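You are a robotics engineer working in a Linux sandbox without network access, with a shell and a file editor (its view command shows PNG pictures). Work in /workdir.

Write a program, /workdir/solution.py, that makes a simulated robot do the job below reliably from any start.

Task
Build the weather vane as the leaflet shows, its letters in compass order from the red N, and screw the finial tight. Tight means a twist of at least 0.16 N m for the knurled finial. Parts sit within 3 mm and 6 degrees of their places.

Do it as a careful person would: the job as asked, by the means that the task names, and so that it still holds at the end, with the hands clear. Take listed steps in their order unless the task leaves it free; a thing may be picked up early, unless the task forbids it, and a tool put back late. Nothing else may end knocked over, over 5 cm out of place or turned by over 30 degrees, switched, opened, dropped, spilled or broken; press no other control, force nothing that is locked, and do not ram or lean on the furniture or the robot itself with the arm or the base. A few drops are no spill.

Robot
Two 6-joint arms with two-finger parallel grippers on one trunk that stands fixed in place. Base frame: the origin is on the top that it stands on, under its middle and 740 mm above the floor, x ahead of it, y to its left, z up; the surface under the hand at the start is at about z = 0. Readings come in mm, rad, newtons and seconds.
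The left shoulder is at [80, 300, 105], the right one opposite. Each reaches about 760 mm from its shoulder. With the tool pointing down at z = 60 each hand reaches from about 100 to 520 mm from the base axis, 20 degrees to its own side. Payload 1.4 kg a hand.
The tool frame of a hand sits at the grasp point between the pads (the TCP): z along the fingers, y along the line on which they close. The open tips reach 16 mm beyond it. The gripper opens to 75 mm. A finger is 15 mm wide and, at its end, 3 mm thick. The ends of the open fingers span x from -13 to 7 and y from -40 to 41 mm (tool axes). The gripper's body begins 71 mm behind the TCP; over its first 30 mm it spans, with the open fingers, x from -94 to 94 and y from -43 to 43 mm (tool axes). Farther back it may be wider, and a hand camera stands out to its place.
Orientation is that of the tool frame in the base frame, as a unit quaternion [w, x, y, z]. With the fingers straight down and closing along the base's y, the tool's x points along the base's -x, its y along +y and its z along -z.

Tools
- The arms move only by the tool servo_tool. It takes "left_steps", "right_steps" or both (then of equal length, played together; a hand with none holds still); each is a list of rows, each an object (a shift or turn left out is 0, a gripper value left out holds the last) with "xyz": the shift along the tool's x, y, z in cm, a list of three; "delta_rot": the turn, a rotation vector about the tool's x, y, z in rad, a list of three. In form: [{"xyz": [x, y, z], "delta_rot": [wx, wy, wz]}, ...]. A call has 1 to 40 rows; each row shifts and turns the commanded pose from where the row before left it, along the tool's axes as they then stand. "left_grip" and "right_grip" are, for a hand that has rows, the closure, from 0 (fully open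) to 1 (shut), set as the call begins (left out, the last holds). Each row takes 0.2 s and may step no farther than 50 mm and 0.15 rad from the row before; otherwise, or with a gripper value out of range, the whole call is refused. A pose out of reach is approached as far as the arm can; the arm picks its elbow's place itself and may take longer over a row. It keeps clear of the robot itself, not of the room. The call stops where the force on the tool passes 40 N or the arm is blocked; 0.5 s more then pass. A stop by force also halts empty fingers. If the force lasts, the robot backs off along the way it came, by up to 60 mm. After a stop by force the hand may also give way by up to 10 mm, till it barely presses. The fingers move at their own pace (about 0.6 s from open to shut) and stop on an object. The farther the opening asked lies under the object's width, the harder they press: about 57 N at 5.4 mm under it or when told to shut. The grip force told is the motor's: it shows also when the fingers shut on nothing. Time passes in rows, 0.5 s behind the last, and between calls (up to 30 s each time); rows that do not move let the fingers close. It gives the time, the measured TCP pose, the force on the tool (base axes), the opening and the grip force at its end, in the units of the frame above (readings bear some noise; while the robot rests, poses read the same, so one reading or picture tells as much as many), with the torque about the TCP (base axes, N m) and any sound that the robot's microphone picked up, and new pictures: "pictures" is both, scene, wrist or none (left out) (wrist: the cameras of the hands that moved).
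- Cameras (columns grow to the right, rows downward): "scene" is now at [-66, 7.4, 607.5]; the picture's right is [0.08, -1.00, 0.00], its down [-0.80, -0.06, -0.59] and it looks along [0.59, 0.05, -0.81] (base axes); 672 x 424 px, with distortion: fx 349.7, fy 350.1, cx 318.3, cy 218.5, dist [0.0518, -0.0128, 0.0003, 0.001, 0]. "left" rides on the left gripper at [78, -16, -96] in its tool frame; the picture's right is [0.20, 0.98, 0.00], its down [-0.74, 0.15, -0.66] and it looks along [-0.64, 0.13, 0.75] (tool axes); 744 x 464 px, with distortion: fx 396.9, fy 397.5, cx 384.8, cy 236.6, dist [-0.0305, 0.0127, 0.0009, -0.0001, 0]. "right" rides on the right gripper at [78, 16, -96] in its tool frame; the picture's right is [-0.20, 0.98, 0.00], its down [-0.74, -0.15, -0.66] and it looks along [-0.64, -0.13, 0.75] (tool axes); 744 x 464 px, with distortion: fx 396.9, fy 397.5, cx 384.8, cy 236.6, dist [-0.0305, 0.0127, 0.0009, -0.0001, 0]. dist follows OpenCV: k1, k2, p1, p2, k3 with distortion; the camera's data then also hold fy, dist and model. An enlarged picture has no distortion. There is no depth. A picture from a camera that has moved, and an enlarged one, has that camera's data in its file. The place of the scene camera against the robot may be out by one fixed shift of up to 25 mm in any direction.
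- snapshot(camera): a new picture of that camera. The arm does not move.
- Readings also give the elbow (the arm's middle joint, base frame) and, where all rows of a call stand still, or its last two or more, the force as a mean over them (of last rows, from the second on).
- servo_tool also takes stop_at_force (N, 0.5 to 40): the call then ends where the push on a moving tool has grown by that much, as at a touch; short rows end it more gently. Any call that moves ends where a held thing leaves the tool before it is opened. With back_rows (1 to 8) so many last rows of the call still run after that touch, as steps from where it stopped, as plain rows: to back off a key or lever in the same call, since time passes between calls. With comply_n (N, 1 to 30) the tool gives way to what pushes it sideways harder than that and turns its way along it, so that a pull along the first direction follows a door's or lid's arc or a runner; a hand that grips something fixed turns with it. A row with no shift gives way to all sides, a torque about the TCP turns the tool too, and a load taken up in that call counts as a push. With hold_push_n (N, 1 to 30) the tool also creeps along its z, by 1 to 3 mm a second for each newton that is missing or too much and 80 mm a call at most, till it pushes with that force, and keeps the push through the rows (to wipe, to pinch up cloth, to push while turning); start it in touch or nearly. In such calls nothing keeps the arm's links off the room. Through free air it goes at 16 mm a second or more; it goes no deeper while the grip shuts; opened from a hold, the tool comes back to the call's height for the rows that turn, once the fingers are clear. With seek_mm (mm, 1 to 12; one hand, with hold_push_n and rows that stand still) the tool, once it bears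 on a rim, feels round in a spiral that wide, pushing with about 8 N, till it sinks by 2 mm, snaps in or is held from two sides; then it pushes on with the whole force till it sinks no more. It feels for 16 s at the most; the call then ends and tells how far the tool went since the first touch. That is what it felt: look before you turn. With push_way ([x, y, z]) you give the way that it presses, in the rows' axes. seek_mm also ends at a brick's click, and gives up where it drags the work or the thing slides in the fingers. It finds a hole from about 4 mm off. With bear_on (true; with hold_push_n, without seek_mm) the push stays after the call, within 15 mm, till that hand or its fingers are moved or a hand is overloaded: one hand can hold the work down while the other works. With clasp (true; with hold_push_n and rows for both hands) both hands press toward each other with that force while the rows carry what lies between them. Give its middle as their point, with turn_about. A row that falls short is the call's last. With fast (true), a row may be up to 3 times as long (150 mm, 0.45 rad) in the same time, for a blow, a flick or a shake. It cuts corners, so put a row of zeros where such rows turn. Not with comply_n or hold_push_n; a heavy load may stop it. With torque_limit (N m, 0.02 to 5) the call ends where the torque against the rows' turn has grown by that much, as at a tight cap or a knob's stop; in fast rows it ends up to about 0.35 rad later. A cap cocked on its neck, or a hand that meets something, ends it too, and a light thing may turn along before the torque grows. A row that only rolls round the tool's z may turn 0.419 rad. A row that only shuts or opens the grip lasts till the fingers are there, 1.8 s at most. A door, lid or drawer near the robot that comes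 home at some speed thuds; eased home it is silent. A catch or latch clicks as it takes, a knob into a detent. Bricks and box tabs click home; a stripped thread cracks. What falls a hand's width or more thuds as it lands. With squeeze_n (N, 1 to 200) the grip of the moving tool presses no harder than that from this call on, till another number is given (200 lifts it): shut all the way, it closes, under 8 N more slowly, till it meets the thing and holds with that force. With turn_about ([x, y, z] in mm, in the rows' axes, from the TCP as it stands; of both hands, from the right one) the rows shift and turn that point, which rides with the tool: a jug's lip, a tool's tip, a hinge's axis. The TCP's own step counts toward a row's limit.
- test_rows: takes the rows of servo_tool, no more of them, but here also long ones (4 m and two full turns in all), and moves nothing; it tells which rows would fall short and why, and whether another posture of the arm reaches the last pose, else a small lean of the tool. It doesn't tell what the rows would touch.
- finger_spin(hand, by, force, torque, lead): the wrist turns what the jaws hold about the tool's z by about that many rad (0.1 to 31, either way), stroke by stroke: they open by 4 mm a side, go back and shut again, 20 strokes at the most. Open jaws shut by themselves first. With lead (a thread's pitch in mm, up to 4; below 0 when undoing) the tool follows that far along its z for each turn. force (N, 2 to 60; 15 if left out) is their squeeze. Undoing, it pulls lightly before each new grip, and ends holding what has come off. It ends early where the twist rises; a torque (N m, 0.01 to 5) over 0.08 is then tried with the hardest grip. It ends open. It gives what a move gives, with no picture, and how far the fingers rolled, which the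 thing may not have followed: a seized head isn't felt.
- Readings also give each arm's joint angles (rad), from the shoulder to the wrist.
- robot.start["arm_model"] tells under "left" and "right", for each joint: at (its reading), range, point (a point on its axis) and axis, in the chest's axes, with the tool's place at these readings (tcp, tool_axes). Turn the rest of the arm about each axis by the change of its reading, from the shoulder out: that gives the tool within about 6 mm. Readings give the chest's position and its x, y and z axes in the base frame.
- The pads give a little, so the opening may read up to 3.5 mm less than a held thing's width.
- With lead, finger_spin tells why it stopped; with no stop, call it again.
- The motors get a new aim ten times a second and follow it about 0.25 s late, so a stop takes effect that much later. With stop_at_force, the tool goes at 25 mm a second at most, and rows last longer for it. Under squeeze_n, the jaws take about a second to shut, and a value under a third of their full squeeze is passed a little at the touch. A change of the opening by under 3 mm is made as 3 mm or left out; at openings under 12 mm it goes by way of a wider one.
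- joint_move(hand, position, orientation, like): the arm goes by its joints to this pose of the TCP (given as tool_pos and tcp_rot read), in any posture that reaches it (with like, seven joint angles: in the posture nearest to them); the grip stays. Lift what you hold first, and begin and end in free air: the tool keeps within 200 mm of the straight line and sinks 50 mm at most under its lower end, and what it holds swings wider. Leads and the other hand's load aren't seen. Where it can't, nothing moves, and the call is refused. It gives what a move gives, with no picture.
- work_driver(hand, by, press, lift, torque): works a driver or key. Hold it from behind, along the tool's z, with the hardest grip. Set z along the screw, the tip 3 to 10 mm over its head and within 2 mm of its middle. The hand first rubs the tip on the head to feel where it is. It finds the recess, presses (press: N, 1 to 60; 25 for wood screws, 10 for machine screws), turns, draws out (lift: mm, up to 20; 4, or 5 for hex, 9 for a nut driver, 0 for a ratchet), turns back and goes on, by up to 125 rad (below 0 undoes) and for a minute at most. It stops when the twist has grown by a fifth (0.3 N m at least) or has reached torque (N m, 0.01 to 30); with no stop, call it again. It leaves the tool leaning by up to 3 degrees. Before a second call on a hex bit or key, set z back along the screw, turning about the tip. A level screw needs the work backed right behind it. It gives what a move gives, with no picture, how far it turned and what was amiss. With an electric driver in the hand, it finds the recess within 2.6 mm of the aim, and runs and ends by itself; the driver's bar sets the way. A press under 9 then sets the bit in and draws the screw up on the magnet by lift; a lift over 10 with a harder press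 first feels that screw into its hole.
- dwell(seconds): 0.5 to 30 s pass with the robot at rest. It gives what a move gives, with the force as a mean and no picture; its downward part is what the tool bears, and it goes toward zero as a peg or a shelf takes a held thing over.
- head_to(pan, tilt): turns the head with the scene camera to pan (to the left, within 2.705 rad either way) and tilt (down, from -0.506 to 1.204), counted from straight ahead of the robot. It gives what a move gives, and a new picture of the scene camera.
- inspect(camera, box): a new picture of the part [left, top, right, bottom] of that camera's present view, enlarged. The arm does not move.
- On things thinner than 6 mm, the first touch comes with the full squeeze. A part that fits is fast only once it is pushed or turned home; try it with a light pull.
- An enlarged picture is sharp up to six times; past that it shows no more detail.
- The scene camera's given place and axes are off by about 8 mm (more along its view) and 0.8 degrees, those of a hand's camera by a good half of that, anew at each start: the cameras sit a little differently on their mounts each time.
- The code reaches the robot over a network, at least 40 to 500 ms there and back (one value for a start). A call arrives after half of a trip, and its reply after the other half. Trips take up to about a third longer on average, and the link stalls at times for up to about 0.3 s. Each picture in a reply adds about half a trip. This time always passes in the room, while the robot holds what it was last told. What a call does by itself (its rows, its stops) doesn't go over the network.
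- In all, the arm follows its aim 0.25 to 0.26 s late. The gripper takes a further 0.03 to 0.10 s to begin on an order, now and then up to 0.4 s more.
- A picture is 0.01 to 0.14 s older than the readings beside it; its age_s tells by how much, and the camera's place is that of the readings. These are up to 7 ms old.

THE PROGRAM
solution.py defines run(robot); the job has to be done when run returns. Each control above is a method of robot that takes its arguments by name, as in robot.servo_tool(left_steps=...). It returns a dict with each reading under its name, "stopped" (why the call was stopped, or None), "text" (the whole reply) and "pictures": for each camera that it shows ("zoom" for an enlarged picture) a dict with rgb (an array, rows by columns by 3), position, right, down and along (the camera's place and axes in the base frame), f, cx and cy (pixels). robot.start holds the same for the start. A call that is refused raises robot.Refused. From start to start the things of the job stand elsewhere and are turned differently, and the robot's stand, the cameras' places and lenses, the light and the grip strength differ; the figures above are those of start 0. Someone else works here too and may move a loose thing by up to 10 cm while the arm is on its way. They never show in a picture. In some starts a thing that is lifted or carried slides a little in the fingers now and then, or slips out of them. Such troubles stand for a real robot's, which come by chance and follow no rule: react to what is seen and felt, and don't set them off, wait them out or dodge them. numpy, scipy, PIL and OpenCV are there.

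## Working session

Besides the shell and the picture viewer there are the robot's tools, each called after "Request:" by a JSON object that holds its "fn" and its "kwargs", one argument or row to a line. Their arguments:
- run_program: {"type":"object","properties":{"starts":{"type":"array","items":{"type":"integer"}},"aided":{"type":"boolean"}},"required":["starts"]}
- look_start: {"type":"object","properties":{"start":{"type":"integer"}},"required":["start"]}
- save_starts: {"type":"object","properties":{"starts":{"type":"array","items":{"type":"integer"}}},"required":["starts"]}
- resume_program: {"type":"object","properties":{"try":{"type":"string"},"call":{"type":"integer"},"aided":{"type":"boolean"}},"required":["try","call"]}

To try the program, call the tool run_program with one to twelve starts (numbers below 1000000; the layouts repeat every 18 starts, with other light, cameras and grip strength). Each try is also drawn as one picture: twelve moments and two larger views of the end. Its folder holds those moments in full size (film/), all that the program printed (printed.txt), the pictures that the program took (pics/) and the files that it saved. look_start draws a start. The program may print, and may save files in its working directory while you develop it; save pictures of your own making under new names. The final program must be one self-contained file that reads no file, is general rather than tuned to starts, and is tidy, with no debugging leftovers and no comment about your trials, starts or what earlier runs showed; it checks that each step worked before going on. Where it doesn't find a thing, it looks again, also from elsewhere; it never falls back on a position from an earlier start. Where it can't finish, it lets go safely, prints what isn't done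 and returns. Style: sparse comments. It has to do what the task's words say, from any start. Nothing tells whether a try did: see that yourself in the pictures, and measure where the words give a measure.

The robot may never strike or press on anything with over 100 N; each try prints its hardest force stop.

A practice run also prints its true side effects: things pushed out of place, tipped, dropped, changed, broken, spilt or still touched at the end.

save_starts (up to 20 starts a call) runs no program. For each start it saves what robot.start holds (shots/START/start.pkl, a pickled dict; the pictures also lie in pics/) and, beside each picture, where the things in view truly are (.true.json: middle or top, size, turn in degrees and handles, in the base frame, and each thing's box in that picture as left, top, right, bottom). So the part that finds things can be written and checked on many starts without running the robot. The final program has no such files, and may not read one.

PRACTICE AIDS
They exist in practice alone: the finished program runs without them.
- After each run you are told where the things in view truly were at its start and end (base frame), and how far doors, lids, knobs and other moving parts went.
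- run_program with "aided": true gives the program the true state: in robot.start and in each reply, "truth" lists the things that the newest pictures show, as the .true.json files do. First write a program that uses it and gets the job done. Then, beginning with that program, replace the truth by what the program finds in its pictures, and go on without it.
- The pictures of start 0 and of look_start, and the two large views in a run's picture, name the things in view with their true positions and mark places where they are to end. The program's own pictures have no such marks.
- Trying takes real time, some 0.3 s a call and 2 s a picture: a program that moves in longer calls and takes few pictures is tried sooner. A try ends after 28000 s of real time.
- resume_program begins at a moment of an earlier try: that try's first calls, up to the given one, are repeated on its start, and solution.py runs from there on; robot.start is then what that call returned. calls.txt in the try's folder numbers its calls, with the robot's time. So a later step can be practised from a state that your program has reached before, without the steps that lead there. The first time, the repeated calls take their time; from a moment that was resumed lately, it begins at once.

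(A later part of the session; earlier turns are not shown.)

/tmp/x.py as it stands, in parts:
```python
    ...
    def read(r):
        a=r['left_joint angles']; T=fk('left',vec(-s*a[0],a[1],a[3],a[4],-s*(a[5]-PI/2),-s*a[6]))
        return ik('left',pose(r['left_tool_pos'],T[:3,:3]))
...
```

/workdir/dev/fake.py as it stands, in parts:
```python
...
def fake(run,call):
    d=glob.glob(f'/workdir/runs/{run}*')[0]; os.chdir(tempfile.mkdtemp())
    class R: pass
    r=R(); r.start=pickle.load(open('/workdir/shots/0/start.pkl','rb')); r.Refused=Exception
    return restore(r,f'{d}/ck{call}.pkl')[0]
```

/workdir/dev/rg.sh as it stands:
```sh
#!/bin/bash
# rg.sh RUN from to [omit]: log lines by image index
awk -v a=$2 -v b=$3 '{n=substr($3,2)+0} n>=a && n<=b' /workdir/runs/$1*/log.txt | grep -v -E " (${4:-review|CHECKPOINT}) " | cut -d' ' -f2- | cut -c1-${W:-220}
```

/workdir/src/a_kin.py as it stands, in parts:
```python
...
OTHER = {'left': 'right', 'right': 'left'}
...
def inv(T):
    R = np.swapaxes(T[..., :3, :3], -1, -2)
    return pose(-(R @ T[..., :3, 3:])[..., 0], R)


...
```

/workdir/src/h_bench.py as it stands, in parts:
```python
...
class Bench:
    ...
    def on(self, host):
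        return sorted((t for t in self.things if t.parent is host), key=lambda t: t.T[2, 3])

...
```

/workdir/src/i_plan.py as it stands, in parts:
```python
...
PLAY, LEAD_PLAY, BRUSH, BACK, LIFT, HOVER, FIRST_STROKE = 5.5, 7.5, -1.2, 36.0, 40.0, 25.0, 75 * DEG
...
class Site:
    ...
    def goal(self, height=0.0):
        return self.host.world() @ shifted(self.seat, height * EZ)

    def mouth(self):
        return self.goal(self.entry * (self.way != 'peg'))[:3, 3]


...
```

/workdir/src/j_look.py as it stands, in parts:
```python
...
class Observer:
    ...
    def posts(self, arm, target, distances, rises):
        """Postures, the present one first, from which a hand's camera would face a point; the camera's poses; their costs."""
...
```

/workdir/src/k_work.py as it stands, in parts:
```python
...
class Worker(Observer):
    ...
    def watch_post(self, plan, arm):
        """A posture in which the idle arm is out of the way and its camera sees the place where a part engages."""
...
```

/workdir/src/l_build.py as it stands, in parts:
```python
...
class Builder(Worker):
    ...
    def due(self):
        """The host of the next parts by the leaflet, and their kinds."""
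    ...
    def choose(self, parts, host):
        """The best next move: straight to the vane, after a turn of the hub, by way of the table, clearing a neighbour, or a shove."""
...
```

View /tmp/m.png

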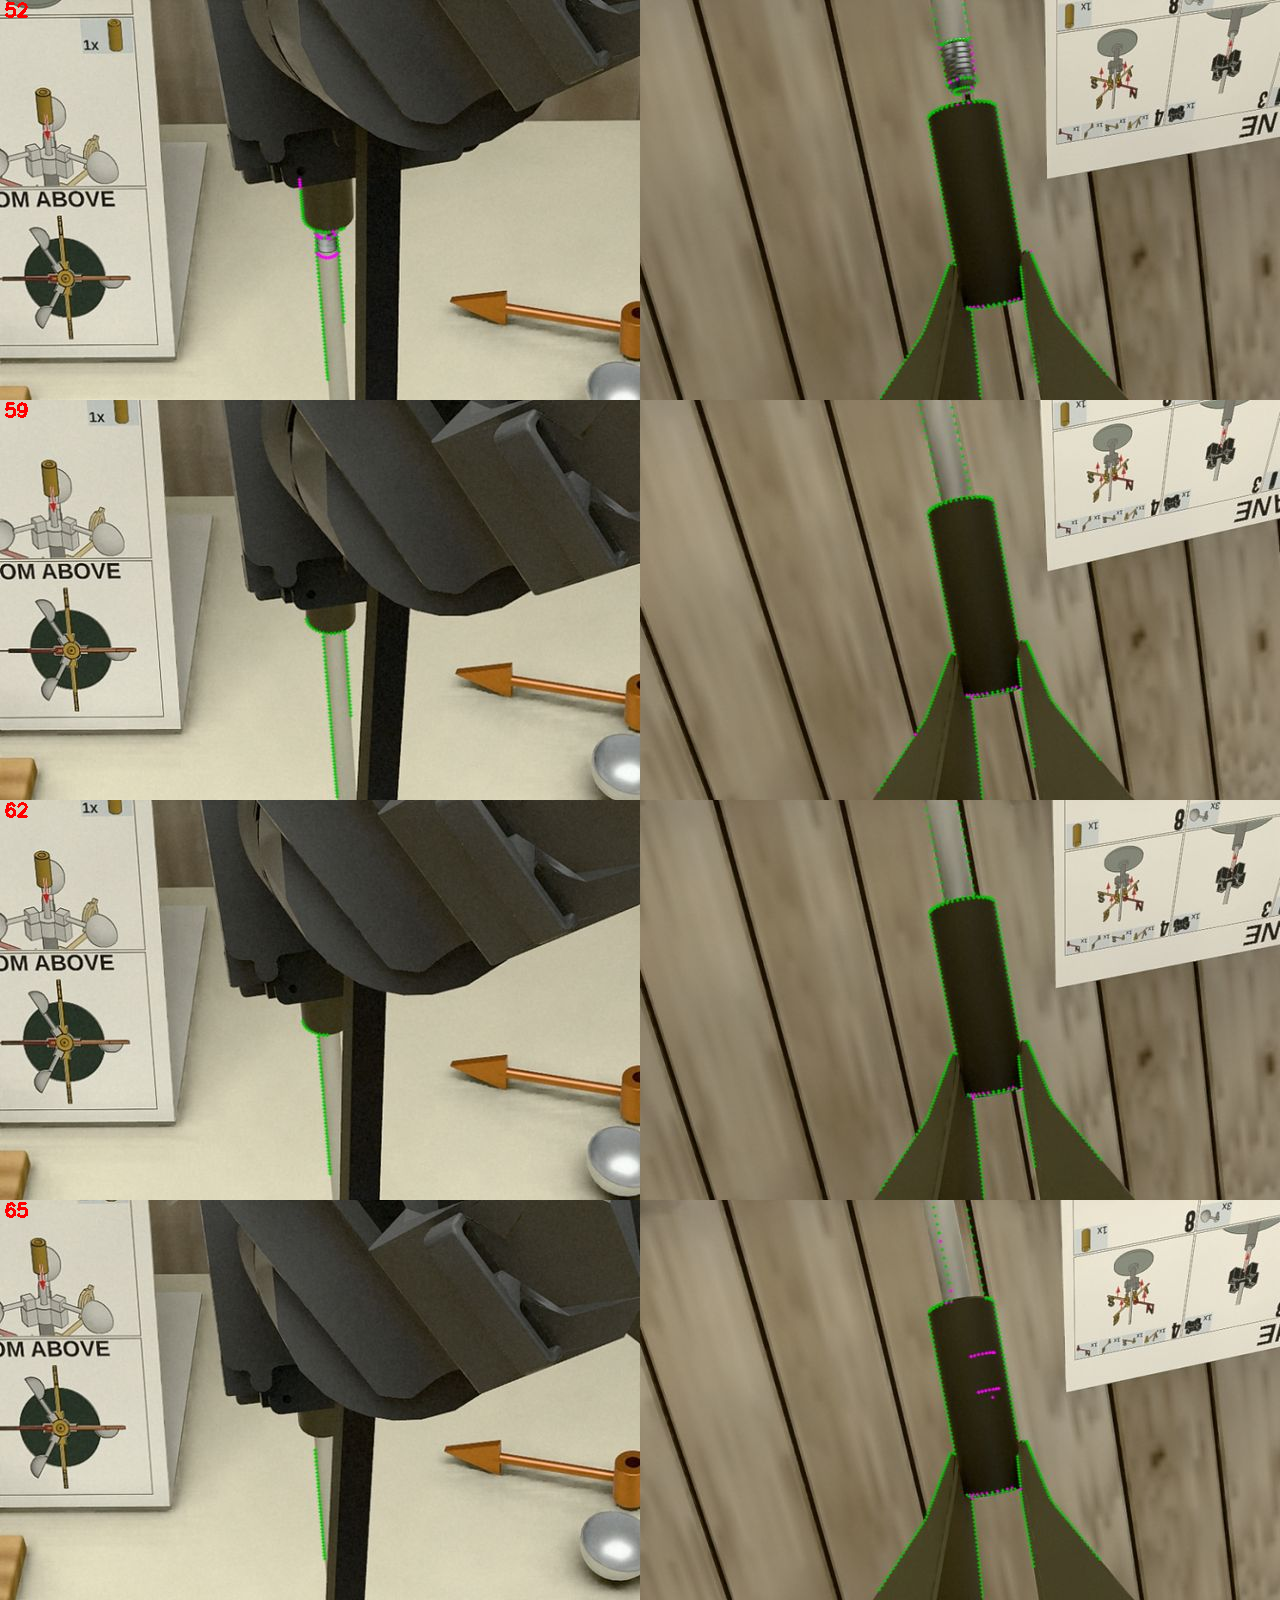

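```bash
cd /workdir && W=220 dev/rg.sh 040_start77 10 36 'review|CHECKPOINT' | tail -52; W=200 dev/rg.sh 040_start77 67 80 'review|CHECKPOINT' | head -24
```

```text
c48 i10 examine wind cup (0.74 0.49 0.5 0.37 0.28 0.26 0.24 0.51 0.41 0.45 0.75 0.75 0.76) [1.18 0.73] [462.3 -307.1 11.3] [0.04 0.86 0.5]
c50 i11 locate right 0.64 11 7 [1.3 0.36]
c50 i12 examine finial (0.79 0.79 0.79 0.47 0.81 0.76 0.8 0.79 0.33 0.33 0.52 0.51 0.46) [0.16 19.8] [192.1 -13.6 14.1] [0.94 0.34 -0]
c52 i13 locate right 0.69 4 3 [2.32 2.07]
c52 i14 examine fish pointer (0.83 0.83 0.82 0.83 0.83 0.83 0.82 0.82 0.83 0.46 0.82 0.82 0.82) [2.5 1.04] [524.4 -120.3 27.8] [-0.03 -0.01 -1]
c53 i15 eye 36 [-32.4 0 11.2]
c53 i16 PLAN long sleeve right slide 7.39 18 0 0
c53 i16 post left 0 
c55 i16 locate right 0.58 8 5 [3.41 1.41]
c57 i17 measure ((long s (0.00/0 0.92/153))) ([-0.11 -0.1 0.14 0.18] [-1.17 -0.14 0.38 0.25])
c60 i18 measure ((long s (0.00/0 0.91/152))) ([-1.35 0.59 -0.36 0.2] [1.35 -0.59 0.03 1])
c63 i19 measure ((long s (0.00/0 0.91/151))) ([-0.19 -0.19 -0.22 0.15] [0.19 0.19 0.02 0.18])
c66 i20 measure ((long s (0.00/0 0.91/151))) ([0.32 -0.04 0.11 0.07] [-0.32 0.04 -0.01 0.12])
c69 i21 measure ((long s (0.00/0 0.93/152))) ([-0.32 0.05 -0.11 0.06] [0.32 -0.05 0.01 0.65])
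c69 i22 pick miss [-1.18 1.38 -0.59]
c71 i22 width 16.8 [-4.4 0.2 -2.59]
c74 i22 measure ((long s (0.00/0 0.89/124))) ([0 0 0 0] [-0.03 -0.2 -0.42 1.17])
c74 i23 DELIVER slide 5.28 0
c74 i23 post left 0 
c76 i23 locate right 0 0 0 [0 0]
c78 i24 plant foot (0.89) 558.3 [-0.02 0.12] -0
c80 i24 measure ((long s (0.94/32 0.91/124)) (foot (0.72/89 0.88/66))) ([2.05 1.84 -2.79 1.7] [0.06 -0.28 0 0] [-0.23 -0.15 0.56 0.17])
c80 i25 off [-2.19 -0.31 7.16] [-0.14 -1.97 0.08]
c83 i25 measure ((long s (0.88/18 0.93/124)) (foot (0.87/149 0.86/66))) ([0.34 -1.06 0.53 0.26] [0.02 0.08 0 0] [-0.05 -0.03 0.02 0.44])
c83 i26 off [-0.01 2.49 5.47] [1.18 0.43 0.23]
c86 i26 measure ((long s (0.87/30 0.93/125)) (foot (0.89/105 0.77/73))) ([0.03 0.31 0.01 0.08] [0.02 -0.02 0 0] [0.01 0.03 -0.05 0.69])
c86 i27 off [0.92 -1.97 3.79] [-0.1 -0.13 0.85]
c89 i27 measure ((long s (0.93/27 0.92/124)) (foot (0.89/116 0.74/71))) ([0.04 -0.59 -0.79 0.15] [-0.01 -0.06 0 0] [-0.02 -0.03 0.04 0.09])
c89 i28 off [0.75 -0.13 4.43] [-0.02 0.17 0.25]
c92 i28 measure ((long s (0.88/21 0.91/124)) (foot (0.93/124 0.75/60))) ([-0.45 0.46 0.83 0.06] [-0.04 0.02 -0 0] [0.08 -0.01 -0.09 0.41])
c92 i29 off [0.66 0.46 -0.52] [-0.71 0.57 0.08]
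c95 i29 measure ((long s (0.58/20 0.91/124)) (foot (0.92/106 0.80/67))) ([-2.71 0.31 1.14 0.34] [-0.1 0.04 -0 0] [0.27 0.05 -0.39 0.55])
c95 i30 off [1.25 -0.87 -0.08] [-1.17 0.17 -0.19]
c98 i30 measure ((long s (0.00/0 0.93/124)) (foot (1.00/69 0.93/51))) ([0.56 0.15 0 0.21] [-0.02 -0.05 -0 0] [-0.28 -0.06 0.49 0.37])
c98 i31 off [-2.1 -0.21 -10] [0.39 0.22 0.05]
c100 i31 locate right 0 0 0 [0 0]
c101 i32 plant foot (0.9) 556.3 [-0.09 0.13] -0
c103 i32 measure ((long s (1.00/27 0.90/124)) (foot (0.70/90 0.79/57))) ([2.75 0.28 -0.89 1.52] [0.07 -0.15 0 0] [-0.22 -0.06 0.42 0.54])
c103 i33 off [-1.67 0.26 11.3] [-0.22 -1.01 0.34]
c106 i33 measure ((long s (0.57/21 0.93/124)) (foot (0.81/127 0.79/64))) ([0.9 -0.7 -0.17 0.07] [0.05 0.09 0 0] [-0.02 0.03 -0.08 0.53])
c106 i34 off [-2.47 3.12 5.25] [0.34 0.53 -0.34]
c109 i34 measure ((long s (0.96/27 0.92/124)) (foot (0.87/101 0.80/73))) ([0.4 0.16 0.51 0.12] [-0.01 -0.09 -0 0] [-0.02 -0.01 0.01 0.12])
c109 i35 off [-0.3 0.32 3.72] [0.01 -0.09 0.19]
c112 i35 measure ((long s (0.68/23 0.91/124)) (foot (0.92/113 0.78/67))) ([-0.5 -0.46 -0.31 0.08] [-0.01 0.02 -0 0] [0.08 0.03 -0.1 0.29])
c112 i36 off [-0.35 0.86 -0.52] [-0.7 0.65 0.06]
c115 i36 measure ((long s (0.00/16 0.90/124)) (foot (0.91/97 0.79/66))) ([-3.04 -0.63 1.74 0.34] [-0.03 -0.01 -0 0] [0.23 0.06 -0.35 0.77])
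c205 i67 DELIVER slide 8.64 70
c205 i67 post left 12 3.14
c207 i67 locate left 0.56 1 1 [5.07 3.27]
c209 i68 measure ((foot (0.87/235 0.50/204))) ([2.2 0.61 -1.53 1.76] [-0.02 -0.13 -0 0])
c209 i69 measure ((foot (0.87/235 0.50/204))) ([2.2 0.61 -1.53 1.76] [-0.02 -0.13 -0 0])
c209 i70 measure ((foot (0.87/236 0.51/187))) ([7.25 -35.6 3.67 2.71] [0.02 -0.12 -0 0])
c211 i71 locate right 0 0 0 [0 0]
c213 i72 plant foot (0.92) 697.2 [0.02 0.08] -0
c216 i72 measure ((long s (1.00/73 0.90/124 0.31/131)) (foot (0.81/149 0.55/62 0.31/96))) ([-1.89 1.54 0.86 5.27] [1 0.63 1.49 1.64] [0.53 -0.07 0 0] [-0.49 -0.15 0.72 2.69])
c216 i73 measure ((long s (0.98/77 0.88/124 0.40/137)) (foot (0.81/149 0.62/61 0.40/105))) ([1.27 1.15 -1.32 1.76] [-2.43 5.74 -1.41 6.2] [0.73 -0.06 0 0] [-0.2 -0.15 0.22 1])
c216 i74 measure ((long s (0.80/77 0.92/123 0.86/137)) (foot (0.81/149 0.83/62 0.75/113))) ([2.08 1.52 -2.15 1.72] [-5.68 3.95 -3.79 4.68] [0.64 -0.07 0 0] [0.21 -0.05 -0.6 0.49])
c216 i75 off [-0.46 2.18 9.23] [-0.87 -1.93 -1.07]
c220 i75 measure ((long s (0.96/75 0.87/122 0.78/138)) (foot (0.91/145 0.86/73 0.77/102))) ([-1.67 1.18 -0.16 0.23] [0.85 -0.78 0.22 0.16] [0.54 0.06 0 0] [-0.16 0.03 0.02 0.24])
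c220 i76 off [0.83 1.31 4.66] [0.43 -0.06 -0.68]
c224 i76 measure ((long s (0.93/76 0.87/121 0.81/132)) (foot (0.95/145 0.87/73 0.70/104))) ([1.09 -0.8 0.18 0.32] [0.25 -0.12 0.08 0.22] [0.35 -0.04 0 0] [-0.11 0.04 0.14 0.55])
c224 i77 off [0.45 -1.42 5.08] [-0.14 -0.28 0.94]
c228 i77 measure ((long s (0.98/76 0.90/123 0.90/129)) (foot (0.96/144 0.81/73 0.77/104))) ([0.7 -0.49 -0.76 0.32] [0.26 0.01 -0.19 0.07] [0.49 0.05 0 0] [0.18 0.04 -0.23 0.27])
c228 i78 off [-0.27 0.58 3.58] [0.01 0.36 0.29]
c232 i78 measure ((long s (1.00/73 0.90/124 0.85/119)) (foot (0.99/128 0.84/57 0.89/106))) ([-0.86 0.27 0.46 0.24] [-0.23 -0.04 0.09 0.37] [-0.16 0.03 -0 0] [-0 0.11 0.14 0.33])
c232 i79 off [-0.25 0.24 -7] [-0.01 0.53 0.48]
c236 i79 measure ((long s (1.00/71 0.90/124 0.80/114)) (foot (0.98/131 0.94/49 0.90/99))) ([0.31 -0.44 0.29 0.1] [0.13 -0.49 -0.11 0.17] [-0.02 -0.06 -0 0] [0.03 -0.01 0.12 0.42])
c236 i80 off [0.35 0.59 -10.6] [0.52 0.82 -0.5]
c236 i80 STALL 211.4 206
c240 i80 measure ((long s (1.00/71 0.89/124 0.88/125)) (foot (1.00/132 0.92/53 0.90/100))) ([0.07 -0.21 0.54 0.2] [0.14 -0.65 -0.31 0.18] [-0.03 -0.03 -0 0] [-0.01 -0.08 0 0.46])
```

```bash
cd /workdir && for r in runs/038* runs/039* runs/040*; do echo -n "$r: "; grep -A1 " DELIVER [sp]" $r/log.txt | grep " post " | awk '{n++; if ($6==0) z++} END {print n, z+0}'; done; grep -h -A1 " DELIVER [sp]" runs/038*/log.txt runs/039*/log.txt runs/040*/log.txt | grep -B1 -E " post \w+ 0" | grep DELIVER | cut -c1-80
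```

```text
runs/038_start56: 18 11
runs/038_start58: 15 1
runs/038_start62: 14 5
runs/038_start64: 15 1
runs/038_start67: 12 0
runs/038_start83: 16 1
runs/039_start53: 16 2
runs/039_start54: 14 3
runs/039_start59: 10 2
runs/039_start61: 14 2
runs/039_start66: 14 8
runs/039_start85: 16 2
runs/040_start68: 14 6
runs/040_start71: 14 1
runs/040_start72: 14 3
runs/040_start73: 14 1
runs/040_start74: 14 9
runs/040_start77: 15 3
251s c81 i23 DELIVER slide 5.28 0
329s c142 i43 DELIVER slide 3.43 0
980s c532 i251 DELIVER slide 2.47 13.8
1079s c605 i276 DELIVER slide 0.87 0
1185s c656 i289 DELIVER slide 3.09 0
1636s c938 i386 DELIVER peg 8.57 0
1775s c1007 i409 DELIVER peg 4.1 0
2035s c1173 i472 DELIVER slide 2.07 0
2139s c1235 i494 DELIVER screw 4.66 0
2194s c1267 i515 DELIVER screw 7.95 0
2280s c1319 i537 DELIVER screw 8.55 0
1720s c900 i478 DELIVER peg 2.51 0
430s c224 i90 DELIVER slide 3.43 0
1328s c784 i316 DELIVER peg 3.44 0
1822s c1055 i400 DELIVER slide 1.88 0
1923s c1131 i427 DELIVER slide 3.42 0
1990s c1174 i455 DELIVER screw 2.76 0
1052s c541 i231 DELIVER slide 2.91 13.8
1262s c691 i301 DELIVER slide 0.81 0
401s c184 i74 DELIVER slide 4.68 0
1120s c589 i329 DELIVER slide 3.15 13.8
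208s c69 i22 DELIVER slide 3.54 0
1422s c832 i358 DELIVER peg 2.51 0
1645s c967 i406 DELIVER slide 1.77 0
381s c170 i54 DELIVER slide 3.48 0
1167s c622 i244 DELIVER slide 1.48 0
319s c170 i50 DELIVER slide 3.43 0
1071s c642 i289 DELIVER slide 1.86 0
185s c64 i20 DELIVER slide 6.28 0
315s c161 i52 DELIVER slide 4.68 0
874s c505 i213 DELIVER slide 3.53 27.6
990s c589 i243 DELIVER slide 0.95 0
1477s c898 i356 DELIVER peg 7.57 0
1880s c1154 i434 DELIVER slide 4.02 13.2
1944s c1203 i450 DELIVER slide 3.76 0
2008s c1253 i468 DELIVER screw 3.59 0
1976s c1195 i429 DELIVER slide 2.87 0
2341s c1442 i526 DELIVER screw 3.43 0
213s c66 i20 DELIVER slide 6.28 0
293s c133 i44 DELIVER slide 4.68 0
510s c280 i119 DELIVER peg 3.43 0
922s c574 i222 DELIVER slide 0.86 0
1294s c818 i315 DELIVER peg 2.34 0
1502s c975 i387 DELIVER screw 2.87 0
961s c575 i262 DELIVER slide 2.62 13.8
1115s c596 i240 DELIVER slide 2.78 13.8
1756s c963 i355 DELIVER slide 1.77 0
1854s c1032 i377 DELIVER slide 3.05 0
1598s c899 i416 DELIVER peg 5.17 0
265s c86 i23 DELIVER slide 6.28 0
343s c147 i47 DELIVER slide 5.5 53.3
1068s c607 i223 DELIVER slide 2.47 13.8
1167s c680 i251 DELIVER slide 0.81 0
1343s c789 i290 DELIVER peg 6.74 0
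1505s c862 i313 DELIVER peg 6.08 0
1571s c904 i327 DELIVER slide 2.21 0
1651s c953 i347 DELIVER slide 0.39 0
1752s c1027 i378 DELIVER screw 2.54 0
223s c74 i23 DELIVER slide 5.28 0
554s c280 i92 DELIVER slide 3.54 0
1537s c852 i310 DELIVER slide 1.52 0
```

```bash
cd /workdir && W=200 dev/rg.sh 040_start77 262 300 'review|CHECKPOINT|plant' | cut -c1-210 | head -60
```

```text
c705 i262 measure ((long s (0.96/144 0.94/152))) ([0.08 0.47 0.45 0.59] [-0.18 -0 0.04 2.15])
c705 i263 pick miss [0.42 0.64 -0.56]
c707 i263 width 17 [0.44 0.25 -0.05]
c708 i263 STOP stopped in row 9 (left hand): the held thing left the tool; the commanded pose is now the measured one [-0.93 -0.57 2.52 0.66 0.88 1.02] [-0.92 -0.55 2.54 0.63 0.89 1.02] (0.03 0.01 -0.
c709 i263 TROUBLE the left arm did not get where it was sent: stopped in row 9 (left hand): the held thing left the tool; the commanded pose is now the measured one
c725 i263 turn four-way hub 1.05 525.5 -213.7
c730 i264 locate right 0.75 4 3 [2.05 0.27]
c730 i265 examine long sleeve (0.61 0.62 0.61 0.61 0.61 0.62 0.62 0.14 0.19 0.14 0.1 -0.04 0.2) [0.22 103.9] [107.6 68.2 -0.07] [-0 0 1]
c730 i266 PLAN long sleeve right slide 2.95 18 13.8 0
c730 i266 post left 1 10.1
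c732 i266 locate left 0.65 2 1 [7.98 1.45]
c734 i267 measure ((foot (0.86/236 0.85/192)) (long s (0.00/0 0.00/0))) ([-0.96 1.55 -0.22 0.35] [-0.02 -0.11 -0 0])
c736 i268 locate right 0.75 3 3 [5.66 0.73]
c738 i269 measure ((long s (0.96/145 0.96/153))) ([1.84 -2.9 1.65 0.65] [-0.4 -0.38 1.28 1.57])
c741 i270 measure ((long s (0.93/144 0.94/151))) ([2.36 -1.16 -0.59 0.71] [-0.23 -0.13 0.29 0.68])
c744 i271 measure ((long s (0.91/144 0.92/128))) ([-0.07 -1.02 0.5 0.99] [-0.1 0.03 0.12 0.52])
c747 i272 measure ((long s (0.93/142 0.91/137))) ([0.11 0.41 0.08 0.19] [-0.01 -0.01 0.16 0.71])
c750 i273 measure ((long s (0.95/144 0.92/129))) ([0.49 -0.15 0.14 0.16] [-0.08 -0 0.17 1.6])
c753 i274 measure ((long s (0.95/141 0.89/130))) ([-1.13 0.41 0.32 0.3] [-0.04 -0.02 0.08 0.93])
c756 i275 measure ((long s (0.93/141 0.89/129))) ([0.58 -0.2 0.16 0.13] [-0.07 0 0.12 0.83])
c756 i276 TROUBLE the hand does not line up with the long sleeve
c756 i276 back (5.84 5.35 4.66 4.8 3.7 3.44 2.13)
c773 i276 turn four-way hub -1.24 649.9 -207.1
c777 i277 locate left 0.69 16 11 [2.35 0.14]
c777 i278 examine long sleeve (0.73 0.74 0.73 0.73 0.73 0.73 0.73 0.74 0.74 0.73 -0.03 -0.06 -0.01) [1.93 110.9] [107.2 67.9 0.3] [0.01 0.01 1]
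c777 i279 PLAN long sleeve left slide 4.08 18 27.6 0
c777 i279 post right 10 1.98
c779 i279 locate right 0.62 3 3 [2.52 0.38]
c781 i280 measure ((foot (0.86/235 0.85/248)) (long s (0.00/0 0.00/0))) ([-2.05 -4.92 -0.04 1.16] [-0.01 -0.11 -0 0])
c783 i281 locate left 0.68 16 11 [2.26 0.16]
c785 i282 measure ((long s (0.71/47 0.99/169))) ([-1.95 0.11 0.51 0.18] [-1.38 -0.4 0.39 4.58])
c785 i283 measure ((long s (0.71/47 0.99/169))) ([-1.95 0.11 0.51 0.18] [-1.38 -0.4 0.39 4.58])
c788 i284 measure ((long s (0.00/0 0.98/169))) ([-0.75 0.5 -0.8 0.44] [0.75 -0.5 0.07 1.44])
c791 i285 measure ((long s (1.00/16 0.98/167))) ([0.56 0.9 0.37 0.04] [0.53 0.88 0.01 1.88])
c791 i286 pick miss [1.66 0.22 0.32]
c793 i286 width 17 [-1.98 1 0.63]
c796 i286 measure ((long s (0.00/0 0.96/130))) ([0 0 0 0] [0.09 -0.47 -1.41 4.62])
c796 i287 DELIVER slide 3.48 27.6
c796 i287 post right 13 0.74
c798 i287 locate left 0 0 0 [0 0]
c803 i288 measure ((long s (0.67/75 0.95/128 0.62/105)) (foot (0.85/144 0.83/81 0.83/102)) (long s (0.00/0 0.00/0 0.00/0))) ([-1.76 -4.09 -2.13 2.13] [0.24 -0.36 0.01 0.25] [0.19 0.04 0 0] [-0.01 -0.2
c803 i289 measure ((long s (0.98/75 0.94/128 0.65/105)) (foot (0.83/145 0.74/81 0.77/104)) (long s (0.00/0 0.00/0 0.00/0))) ([-0.16 -3.84 -1.69 1.74] [0.94 -5.46 2.72 0.98] [0.59 0.08 0 0] [-0.21 -0.1
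c803 i290 measure ((long s (0.99/75 0.94/128 0.66/105)) (foot (0.83/145 0.73/81 0.77/104)) (long s (0.00/0 0.00/0 0.00/0))) ([-0.2 -3.84 -1.67 1.72] [0.73 -5.43 3.03 1.02] [0.6 0.08 0 0] [-0.21 -0.13 
c803 i291 measure ((long s (0.67/78 0.92/113 0.62/105)) (foot (0.85/142 0.84/84 0.77/105)) (long s (0.00/0 0.00/0 0.00/0))) ([-0.15 -4.33 -2.29 1.77] [1.88 -4.23 0.17 0.82] [0.2 0.04 0 0] [-1.77 -0.56
c803 i292 measure ((long s (0.68/73 0.95/128 0.92/101)) (foot (0.85/141 0.86/83 0.83/102)) (long s (0.00/0 0.00/0 0.00/0))) ([-3.42 -4.66 -2.06 0.86] [-0.64 0.9 3.76 1.08] [0.05 0.03 -0 0] [2.32 -0.21
c803 i293 measure ((long s (0.79/75 0.96/127 0.67/105)) (foot (0.84/144 0.68/81 0.79/104)) (long s (0.00/0 0.00/0 0.00/0))) ([-0.61 -3.89 -1.87 1.6] [0.5 -3.15 3.76 1.09] [0.35 0.06 0 0] [0.17 1.97 -0
c803 i294 measure ((long s (0.96/75 0.86/128 0.57/105)) (foot (0.83/145 0.83/84 0.75/107)) (long s (0.00/0 0.00/0 0.00/0))) ([0.02 -3.78 -1.87 1.95] [0.56 -6.45 2.19 0.86] [0.63 0.07 0 0] [-0.47 -2.21
c803 i295 measure ((long s (0.95/74 0.84/128 0.59/105)) (foot (0.83/145 0.83/83 0.75/104)) (long s (0.00/0 0.00/0 0.00/0))) ([-0.07 -3.86 -1.85 1.89] [0.5 -6.5 2.5 0.91] [0.63 0.07 0 0] [-0.41 -2.55 0
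c803 i296 measure ((long s (0.91/76 0.94/127 0.66/104)) (foot (0.84/144 0.64/82 0.78/105)) (long s (0.00/0 0.00/0 0.00/0))) ([-0.39 -3.83 -1.75 1.67] [0.43 -3.79 4.52 1.29] [0.45 0.07 0 0] [0.34 2.38 
c803 i297 off [-1.47 5.58 7.6] [-0.62 2 -0.29]
c807 i297 measure ((long s (0.74/77 0.83/130 0.93/104)) (foot (0.89/149 0.92/87 0.81/102)) (long s (0.00/0 0.00/0 0.00/0))) ([2.21 -0.6 -0.02 0.89] [0.25 -0.01 0.19 0.5] [0.61 0.13 0 0] [0.1 0.39 -0.4
c807 i298 off [-0.67 -0.74 5.18] [-0.14 0.1 0.35]
c811 i298 measure ((long s (0.72/77 0.90/130 0.94/105)) (foot (0.90/146 0.90/86 0.81/102)) (long s (0.00/0 0.00/0 0.00/0))) ([-0.16 0.69 0.53 1.29] [0.31 0.31 0.2 0.06] [0.41 0.05 0 0] [-0.22 -0.12 0.
c811 i299 off [0.67 0.18 5.33] [0.07 -0.34 -0.83]
c815 i299 measure ((long s (0.93/75 0.90/130 0.91/101)) (foot (0.97/134 1.00/72 0.88/108)) (long s (0.00/0 0.00/0 0.00/0))) ([0.12 0.3 -0.42 0.68] [0.14 0.58 0.17 0.25] [0.22 0.01 0 0] [-0.02 0.01 -0.
c815 i300 off [0.49 -0.02 -5.46] [0.08 0.53 -0.71]
c819 i300 measure ((long s (1.00/75 0.87/130 0.93/108)) (foot (0.98/133 0.97/62 0.92/102)) (long s (0.00/0 0.00/0 0.00/0))) ([0.65 -0.2 1.72 0.23] [0.31 0.58 0.48 0.4] [0.04 -0.05 0 0] [0.22 -0.05 -0.
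```

```bash
cd /workdir && cat dev/fake.py; ls runs/040_start74/ck* | tr '\n' ' '; grep -E " (PLAN|post|CHECKPOINT) " runs/040_start74/log.txt | cut -c1-90 | head -70
```

```text
# loads a checkpoint with a motionless fake robot, to try planning offline
exec(open('/workdir/dev/vis.py').read()); exec(open('/workdir/dev/hooks.py').read())
import tempfile
def fake(run,call):
    d=glob.glob(f'/workdir/runs/{run}*')[0]; os.chdir(tempfile.mkdtemp())
    class R: pass
    r=R(); r.start=pickle.load(open('/workdir/shots/0/start.pkl','rb')); r.Refused=Exception
    return restore(r,f'{d}/ck{call}.pkl')[0]
runs/040_start74/ck1011.pkl runs/040_start74/ck1062.pkl runs/040_start74/ck132.pkl runs/040_start74/ck184.pkl runs/040_start74/ck212.pkl runs/040_start74/ck217.pkl runs/040_start74/ck372.pkl runs/040_start74/ck38.pkl runs/040_start74/ck41.pkl runs/040_start74/ck433.pkl runs/040_start74/ck44.pkl runs/040_start74/ck449.pkl runs/040_start74/ck46.pkl runs/040_start74/ck465.pkl runs/040_start74/ck49.pkl runs/040_start74/ck527.pkl runs/040_start74/ck591.pkl runs/040_start74/ck644.pkl runs/040_start74/ck665.pkl runs/040_start74/ck68.pkl runs/040_start74/ck71.pkl runs/040_start74/ck714.pkl runs/040_start74/ck771.pkl runs/040_start74/ck825.pkl runs/040_start74/ck843.pkl runs/040_start74/ck886.pkl runs/040_start74/ck938.pkl runs/040_start74/ck984.pkl 140s c38 i4 CHECKPOINT 38
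155s c41 i6 CHECKPOINT 41
172s c44 i8 CHECKPOINT 44
185s c46 i10 CHECKPOINT 46
197s c49 i13 CHECKPOINT 49
230s c68 i16 CHECKPOINT 68
242s c71 i18 CHECKPOINT 71
245s c71 i18 PLAN long sleeve right slide 7.39 18 0 0
245s c71 i18 post left 0 
265s c86 i23 post left 0 
327s c132 i42 CHECKPOINT 132
327s c132 i42 PLAN four-way hub right slide 9.46 14.6 0 0
327s c132 i42 post left 0 
343s c147 i47 post left 0 
400s c184 i59 CHECKPOINT 184
406s c184 i59 PLAN finial left lay 14.3 28 0 0
444s c212 i68 CHECKPOINT 212
459s c217 i70 CHECKPOINT 217
463s c217 i70 PLAN west letter left peg 1.65 6 0 0
463s c217 i70 post right 52 1.44
500s c239 i83 post right 55 0.46
689s c372 i124 CHECKPOINT 372
692s c372 i124 PLAN north letter left peg 4.24 6 0 0
692s c372 i124 post right 26 1.68
732s c401 i134 post right 27 0.67
776s c433 i143 CHECKPOINT 433
780s c433 i143 PLAN east letter left peg 8.2 6 0 165
821s c449 i150 CHECKPOINT 449
824s c449 i150 PLAN east letter left peg 6.68 6 0 75
860s c465 i157 CHECKPOINT 465
863s c465 i157 PLAN east letter left peg 3.61 6 0 0
863s c465 i157 post right 20 0.66
898s c491 i173 post right 22 0.65
950s c527 i188 CHECKPOINT 527
954s c527 i188 PLAN south letter left peg 4.65 6 0 0
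954s c527 i188 post right 31 1.13
992s c555 i197 post right 31 1.09
1046s c591 i218 CHECKPOINT 591
1048s c591 i218 PLAN long sleeve right slide 2.97 18 13.8 0
1048s c591 i218 post left 0 
1068s c607 i223 post left 0 
1124s c644 i239 CHECKPOINT 644
1125s c644 i239 PLAN three-way hub right lay 12.5 14.6 0 0
1151s c665 i246 CHECKPOINT 665
1151s c665 i246 PLAN three-way hub right slide 5.88 14.6 0 0
1151s c665 i246 post left 0 
1167s c680 i251 post left 0 
1224s c714 i262 CHECKPOINT 714
1228s c714 i262 PLAN wind cup left peg 9.51 6 0 0
1228s c714 i262 post right 33 1.81
1258s c737 i270 post right 34 0.81
1311s c771 i285 CHECKPOINT 771
1315s c771 i285 PLAN wind cup right peg 16.9 6 0 0
1315s c771 i285 post left 0 
1343s c789 i290 post left 0 
1413s c825 i302 CHECKPOINT 825
1421s c825 i302 PLAN wind cup right peg 17.7 41.6 0 -60
1474s c843 i308 CHECKPOINT 843
1476s c843 i308 PLAN wind cup right peg 13 6 0 0
1476s c843 i308 post left 0 
1505s c862 i313 post left 0 
1548s c886 i321 CHECKPOINT 886
1549s c886 i321 PLAN brass sleeve right slide 2.86 18 0 0
1549s c886 i321 post left 0 
1571s c904 i327 post left 0 
1633s c938 i342 CHECKPOINT 938
1633s c938 i342 PLAN fish pointer right slide 9.12 6 0 0
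1633s c938 i342 post left 0 
1651s c953 i347 post left 0 
1701s c984 i359 CHECKPOINT 984
```

```bash
cd /workdir && cat > /tmp/t.py <<'EOF'
exec(open('/workdir/dev/fake.py').read())
for run,ck in [('040_start74',71),('040_start74',591),('040_start74',665),('040_start74',771),('040_start74',886),('040_start74',938),('040_start77',53)]:
    w=fake(run,ck)
    host,kinds=w.due()
    parts=[t for t in w.bench.on(None) if t.kind in kinds]
    plan=w.choose(parts,host)
    arm=w.arms[OTHER[plan.arm.hand]]
    Q,eyes,cost=w.posts(arm,plan.site.mouth(),(190,230,280,340,400,470),(-4,8,20,32,45))
    a=w.watch_post(plan,arm)
    plan.part.T=plan.site.goal(plan.site.entry+HOVER)@inv(plan.symmetry)
    b=w.watch_post(plan,arm)
    print(run,ck,plan.part.kind.name,plan.arm.hand,len(Q),np.isfinite(cost).sum(),a is not None,b is not None)
EOF
python3 /tmp/t.py 2>&1 | tail -20
```

```text
040_start74 71 long sleeve right 10 9 False False
040_start74 591 long sleeve right 11 10 False False
040_start74 665 three-way hub right 11 10 False False
040_start74 771 wind cup right 17 0 False False
040_start74 886 brass sleeve right 11 10 False False
040_start74 938 fish pointer right 11 10 False False
040_start77 53 long sleeve right 53 52 False True
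```

```bash
cd /workdir && W=200 dev/rg.sh 040_start77 368 432 'review|CHECKPOINT|plant' | cut -c1-190 | head -100
```

```text
c1016 i368 measure ((wind c (0.89/169 0.89/265))) ([0.25 -0.12 -0.16 0.19] [0.09 0.43 -0.14 0.68])
c1019 i369 measure ((wind c (0.91/144 0.93/237))) ([-0.81 0.11 -0.03 0.47] [-0.19 -1.23 -0.04 1.99])
c1022 i370 measure ((wind c (0.44/78 0.21/201))) ([1.17 0.76 -0.1 0.24] [1.42 -1.32 0.99 0.84])
c1022 i371 measure ((wind c (0.51/95 0.40/221))) ([0.5 -1.74 -0.15 5.93] [-4.47 0.84 -1.18 2.52])
c1022 i372 measure ((wind c (0.31/105 0.41/232))) ([6.22 -2.34 3.75 3.13] [0.45 0.48 0.19 6.04])
c1022 i373 TROUBLE the wind cup is not where it was
c1022 i373 back (0.5 2.17 -5.13 -13.3 1.8 0.58 0.39)
c1038 i373 turn four-way hub -1.24 521.3 -201.3
c1038 i373 turn three-way hub 1.05 206 -8.92
c1042 i374 locate right 0.62 16 7 [1.22 0.67]
c1042 i375 examine wind cup (0.8 0.8 0.8 0.8 0.8 0.8 0.8 0.8 0.8 0.53 0.8 0.8 0.8) [0.32 0.55] [451.5 -307.3 6.92] [0.19 0.98 0.03]
c1042 i376 PLAN wind cup right peg 13.4 6 0 -90
c1044 i376 locate right 0.65 13 11 [4.48 0.21]
c1046 i377 turn three-way hub -1.24 378.9 25.3
c1046 i377 measure ((three- (0.78/155 0.86/315)) (foot (0.73/194 0.86/177)) (wind c (0.82/340 0.78/268))) ([2.9 0.56 -1.41 0.43] [0.18 -0.01 0.71 0.85] [0.56 -0.11 0 0] [-0.14 -0.26 0.06 0.8
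c1049 i378 measure ((three- (0.97/44 0.93/152)) (foot (0.74/151 0.99/14)) (wind c (0.82/288 0.83/20))) ([-0.75 2.64 0.24 0.33] [0.08 -0.08 0.3 1.23] [0 -0.04 0 0] [-0.31 -0.13 0.12 0.83])
c1052 i379 measure ((three- (0.87/65 0.92/187)) (foot (0.77/129 0.86/14)) (wind c (0.81/311 1.00/13))) ([-0.08 -0.28 -0.41 0.31] [0.05 -0.2 0.26 1.05] [-0.08 0.03 0 0] [-0.15 -0.14 0.17 0.95
c1055 i380 measure ((three- (0.87/73 0.94/195)) (foot (0.79/126 1.00/16)) (wind c (0.81/314 0.98/21))) ([0.2 -0.04 -0.06 0.15] [0.08 -0.15 0.24 0.98] [0.18 0 0 0] [-0.14 -0.14 0.18 0.71])
c1058 i381 measure ((three- (0.89/71 0.94/211)) (foot (0.86/130 1.00/18)) (wind c (0.82/311 0.89/26))) ([-0.11 0.12 0.06 0.09] [0.08 -0.15 0.23 1] [-0 -0.02 0 0] [-0.15 -0.11 0.19 0.57])
c1061 i382 measure ((three- (0.83/93 0.94/207)) (foot (0.81/130 1.00/16)) (wind c (0.81/330 0.89/25))) ([0.1 0.15 0.05 0.16] [0.05 -0.15 0.24 0.97] [0.01 -0.01 0 0] [-0.12 -0.09 0.22 0.63])
c1064 i383 measure ((three- (0.88/65 0.91/215)) (foot (0.82/116 0.89/20)) (wind c (0.81/309 0.79/39))) ([-0.39 -0.04 -0.31 0.18] [0.07 -0.13 0.29 0.94] [-0.16 -0 -0 0] [-0.17 -0.11 0.19 0.69
c1064 i384 pick miss [1.28 0.73 0.78]
c1067 i384 back (6 5.6 5.2 4.8 4.4 4 3.6)
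c1069 i384 locate right 0.6 15 11 [1.05 0.71]
c1071 i385 turn three-way hub 10.2 217.5 28.7
c1071 i385 measure ((three- (0.00/0 0.91/266)) (foot (0.79/36 0.90/182)) (wind c (0.00/0 0.74/276))) ([-0.24 0.13 -0.82 0.52] [-0.06 -0.12 -0.06 0.64] [-0.2 -0.12 -0 0] [-0.14 -0.04 0.01 1.4
c1071 i386 swept -45 [0.79 -0.01 -35.4] 0.82
c1071 i386 PLAN brass sleeve right lay 29.4 18 0 0
c1073 i386 locate right 0.82 5 5 [2.62 0.41]
c1075 i387 measure ((brass  (0.89/153 0.95/146))) ([-0.28 -0.39 -0.2 0.26] [0.67 -0.17 -0.36 1.68])
c1078 i388 measure ((brass  (0.85/153 0.99/139))) ([-0.04 0.71 -0.38 0.24] [-0.56 0.2 0.27 0.34])
c1081 i389 measure ((brass  (0.81/139 0.98/136))) ([-0.35 -0.48 0.42 0.2] [0.02 0.07 0.07 0.87])
c1084 i390 measure ((brass  (0.86/153 0.99/141))) ([-0.28 -0.03 -0.43 0.15] [-0.36 0.07 0.51 0.28])
c1087 i391 measure ((brass  (0.85/153 0.98/132))) ([0.62 0.39 1 0.06] [0.05 0.01 -0.08 0.19])
c1090 i392 measure ((brass  (0.85/153 0.99/139))) ([-0.26 0.02 0.07 0.1] [-0.1 0.03 0.12 0.33])
c1093 i393 measure ((brass  (0.88/153 0.99/143))) ([-0.91 -0.31 -0.62 0.1] [-0.24 0.05 0.36 0.36])
c1093 i394 TROUBLE the hand does not line up with the brass sleeve
c1093 i394 back (5.51 5.28 4.21 4.06 3.66 3.59 2.78)
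c1108 i394 turn four-way hub 1.05 523.7 -204
c1108 i394 turn three-way hub 1.05 236.3 -17.9
c1112 i395 locate right 0.67 16 11 [1.08 0.27]
c1112 i396 examine brass sleeve (0.93 0.93 0.93 0.93 0.93 0.93 0.93 0.93 0.93 0.93 0.27 0.27 0.29) [1.31 7.08] [396.7 -171.1 8.1] [1 0.01 -0]
c1112 i397 PLAN wind cup right peg 12.9 6 0 -45
c1114 i397 locate left 0.62 11 7 [2.76 0.97]
c1116 i398 turn three-way hub 1.05 190.7 17.2
c1116 i398 measure ((three- (0.00/0 0.83/309)) (foot (0.98/35 0.84/180)) (wind c (0.00/0 0.84/197))) ([1.24 -0.31 -1.5 0.28] [-0.08 0.2 -0.14 1.09] [-0.1 -0.34 0 0] [-0.11 -0.07 0.1 0.49])
c1119 i399 measure ((three- (0.00/0 0.92/269)) (foot (0.87/30 0.92/24)) (wind c (0.00/0 0.86/20))) ([-0.22 -1.05 -0.57 0.38] [-0.01 0.11 0.02 0.54] [0.06 -0.08 0 0] [-0.28 -0.22 -0.26 0.58])
c1119 i400 pick miss [0.83 -0.58 1.38]
c1122 i400 back (6 5.6 5.16 4.8 4.36 4 3.53)
c1124 i400 locate left 0.58 13 10 [2.32 0.44]
c1126 i401 turn three-way hub 14.8 297.7 27.7
c1126 i401 measure ((three- (0.83/338 0.78/303)) (foot (0.79/324 0.91/176)) (wind c (0.83/56 0.77/280))) ([0.76 0.4 0.06 0.38] [0.02 0.19 0.55 1.6] [0.57 0.45 0 0] [-0.23 -0.19 -0.04 0.27])
c1126 i402 swept -45 [1.98 0.36 -31.2] 0.8
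c1126 i402 PLAN wind cup right peg 10.7 6 0 0
c1126 i402 post left 15 4.14
c1128 i402 locate left 0.58 14 10 [7.45 1.3]
c1130 i403 turn three-way hub 1.15 410.3 116.4
c1130 i403 measure ((three- (0.86/342 0.84/284)) (foot (0.84/288 0.93/77)) (long s (0.74/51 0.86/93))) ([4.03 3.33 1.01 1.24] [-0.32 0.14 0.58 1.7] [0.14 -0.07 0 0])
c1132 i404 locate right 0.62 14 12 [1.12 0.65]
c1134 i405 measure ((wind c (0.83/380 0.89/289))) ([0.21 -0.03 0.03 0.15] [0.34 -0.35 -0.06 1.79])
c1137 i406 measure ((wind c (0.77/337 0.91/233))) ([0.53 0.5 -1.16 0.89] [-0.38 0.12 0.07 0.84])
c1140 i407 measure ((wind c (0.76/324 0.87/216))) ([0.72 0.01 0.37 0.23] [0.2 -0.04 -0.35 0.22])
c1143 i408 measure ((wind c (0.75/313 0.88/204))) ([0.03 0.28 -0.31 0.24] [0.23 -0.04 -0.28 0.16])
c1146 i409 measure ((wind c (0.76/326 0.89/218))) ([0.18 -0.49 -0.34 0.12] [-0.05 -0.08 -0.09 0.22])
c1149 i410 measure ((wind c (0.74/309 0.86/205))) ([0.21 -0.11 -0.07 0.04] [0.07 -0.04 -0.16 0.11])
c1152 i411 measure ((wind c (0.74/314 0.89/205))) ([0.21 -0.02 -0.26 0.1] [-1.3 -0.02 -0.15 1.34])
c1152 i412 TROUBLE the hand does not line up with the wind cup
c1152 i412 back (5.77 5.55 4.64 3.31 4.4 3.99 3.6)
c1168 i412 turn four-way hub -1.24 581.6 -207.8
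c1168 i412 turn three-way hub 1.05 164.7 -18.2
c1172 i413 locate right 0.62 16 8 [2.31 0.52]
c1172 i414 examine wind cup (0.64 0.44 0.24 0.28 0.12 0.11 0.14 0.64 0.64 0.37 0.64 0.63 0.64) [3.68 1.12] [447 -163.6 6.86] [0.17 0.98 0.02]
c1172 i415 PLAN wind cup right peg 11.6 41.6 0 0
c1172 i415 post left 10 2.52
c1174 i415 locate left 0.63 14 11 [4.41 0.78]
c1176 i416 turn three-way hub -1.15 459.2 142.4
c1176 i416 measure ((three- (0.87/342 0.85/282)) (foot (0.87/282 0.88/74)) (long s (0.73/52 0.91/91))) ([2.66 1.87 1.95 0.93] [-0.26 0.15 0.63 1.02] [0.55 -0.02 0 0])
c1178 i417 locate right 0.79 5 4 [2.81 0.43]
c1180 i418 measure ((wind c (0.78/357 0.96/312))) ([-0.05 -0.61 -0.76 0.23] [-0.16 -0.29 -0.05 1.02])
c1183 i419 measure ((wind c (0.76/273 0.95/278))) ([-0.19 0.16 -0.93 0.51] [-0.16 0.28 -0.08 0.98])
c1186 i420 measure ((wind c (0.77/283 0.97/288))) ([0.87 0.23 0.47 0.23] [0.05 0.01 0.27 0.29])
c1189 i421 measure ((wind c (0.79/272 0.97/278))) ([-0.01 -0.27 0.03 0.04] [0.12 -0.01 -0.38 0.29])
c1192 i422 measure ((wind c (0.77/284 0.96/288))) ([0.09 0.16 -0.24 0.09] [0.07 -0.03 0.04 0.1])
c1195 i423 measure ((wind c (0.77/278 0.94/289))) ([0.02 -0.19 -0.11 0.03] [0.01 -0 0.13 0.36])
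c1198 i424 measure ((wind c (0.62/257 0.79/283))) ([-0.26 0.16 -0.57 0.21] [2.35 -0.84 0.67 5.36])
c1198 i425 TROUBLE the hand does not line up with the wind cup
c1198 i425 back (6 5.6 5.2 4.8 4.4 4 3.6)
c1214 i425 turn four-way hub 1.05 482 -205.4
c1214 i425 turn three-way hub 1.05 166.6 -17
c1218 i426 locate right 0.54 16 9 [1.9 0.87]
c1218 i427 examine wind cup (0.66 0.31 0.26 0.24 0.07 0.11 0.25 0.67 0.56 0.32 0.67 0.67 0.67) [3.06 6.06] [449.3 -167.5 6.95] [0.17 0.98 0.02]
c1218 i428 PLAN wind cup right peg 14 41.6 0 0
c1218 i428 post left 7 3.72
c1220 i428 locate left 0.59 14 11 [3.91 0.78]
c1222 i429 turn three-way hub -1.15 444.9 144
c1222 i429 measure ((three- (0.86/340 0.83/290)) (foot (0.86/288 0.94/74)) (long s (0.74/51 0.85/92))) ([2.77 2.07 0.69 0.91] [-0.32 0.14 0.66 1.09] [0.57 -0.02 0 0])
c1223 i430 RESYNC right [-5.82 27.4 -90.5 36.3 0.76 13.1] [0.45 0.64 1.23 1.19 -0.16 -1.22]
c1224 i430 TROUBLE the right arm has met something
c1239 i430 turn four-way hub -1.24 565.2 -203.8
c1239 i430 turn three-way hub 1.05 166.1 -18.2
```

```bash
cd /workdir && ls runs/040_start77 | grep -v -E "^i[0-9]|^ck"; sed -n 1,40p dev/hooks.py | cut -c1-200
```

```text
calls.txt
film
film.png
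log.txt
m
pics
printed.txt
solution.py
survey.pkl

import pickle, time, os, traceback
_T0=time.time(); _N=[0]; _LOG=[None]; _RIG=[None]; _CALLS=[0]
def _fmt(x):
    if isinstance(x,np.ndarray): return '['+' '.join(_fmt(v) for v in x)+']'
    if isinstance(x,(float,np.floating)): return f'{x:.2f}'.rstrip('0').rstrip('.') if abs(x)<10 else f'{x:.1f}'.rstrip('0').rstrip('.')
    if isinstance(x,(list,tuple)): return '('+' '.join(_fmt(v) for v in x)+')'
    return str(x)
def note(*a):
    if a[0]=='move' and not MOVES: return
    if _LOG[0] is None: _LOG[0]=open('log.txt','w')
    print(f'{time.time()-_T0:.0f}s c{_CALLS[0]} i{_N[0]}',*map(_fmt,a),file=_LOG[0],flush=True)
SHOW=True; MOVES=False
def show(tag,views,bodies):
    if SHOW:
        ims=[]
        for view in views:
            im=(255*(view.rgb[:,:,::-1]/255.)**0.75).astype(np.uint8)
            for b in bodies:
                o=Outline(view,b,bodies,220); o.match(0.6)
                if not len(o.P): continue
                r=o.misses()[0]; good=(o.found>0)&(abs(r)<0.3+0.9*o.mm)
                for u,g in zip(o.u,good): cv2.circle(im,tuple(np.int32(u*8)),9,(0,200,0) if g else (255,0,255),-1,cv2.LINE_AA,3)
            ims.append(im if len(views)==1 else cv2.resize(im,(640,400),interpolation=cv2.INTER_AREA))
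        cv2.imwrite(f'i{_N[0]:03d}_{tag}.jpg',np.hstack(ims),[1,80])
    _N[0]+=1
class Counted:
    def __init__(s,robot): s.r=robot; s.start=robot.start; s.Refused=robot.Refused
    def __getattr__(s,n):
        def f(**k):
            _CALLS[0]+=1
            return getattr(s.r,n)(**k)
        return f
BOSS = Kind('boss', 'copper', [drum(10, 0, 26)], [beads((0, 0, 8), (0, 0, 18), 10.5)])
ALLKINDS={k.name:k for k in [LONG_SLEEVE,BRASS_SLEEVE,HUB4,HUB3,CUP,FISH,FINIAL,FOOT,LETTER_RACK,CUP_RACK,LEAFLET,BOSS]+LETTERS}
def checkpoint(w,extra=None):
    rig,b=w.rig,w.bench; frames=b.things+[a.frame for a in rig.arms.values()]
    st=dict(calls=_CALLS[0],wall=b.wall,head=rig.head.T,scene=rig.scene.T,lenses={n:{k:v for k,v in l.items() if k in('rgb','f','cx','cy','dist')} for n,l in rig.lenses.items()},extra=extra,
        things=[(t.kind.name,t.T,frames.index(t.parent) if t.parent else None,{k:getattr(t,k) for k in ('quality','checked','disturbed','clearings')}) for t in b.things],round=w.round,tight=w.tight,
        arms={h:dict(mishaps=a.mishaps,fumbles=a.fumbles,fixes=a.fixes,bias=a.bias,lag=a.lag,way=a.way,order=a.order,mount=a.mount.T,held=b.things.index(a.held) if a.held else None,width=a.width) for 
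```

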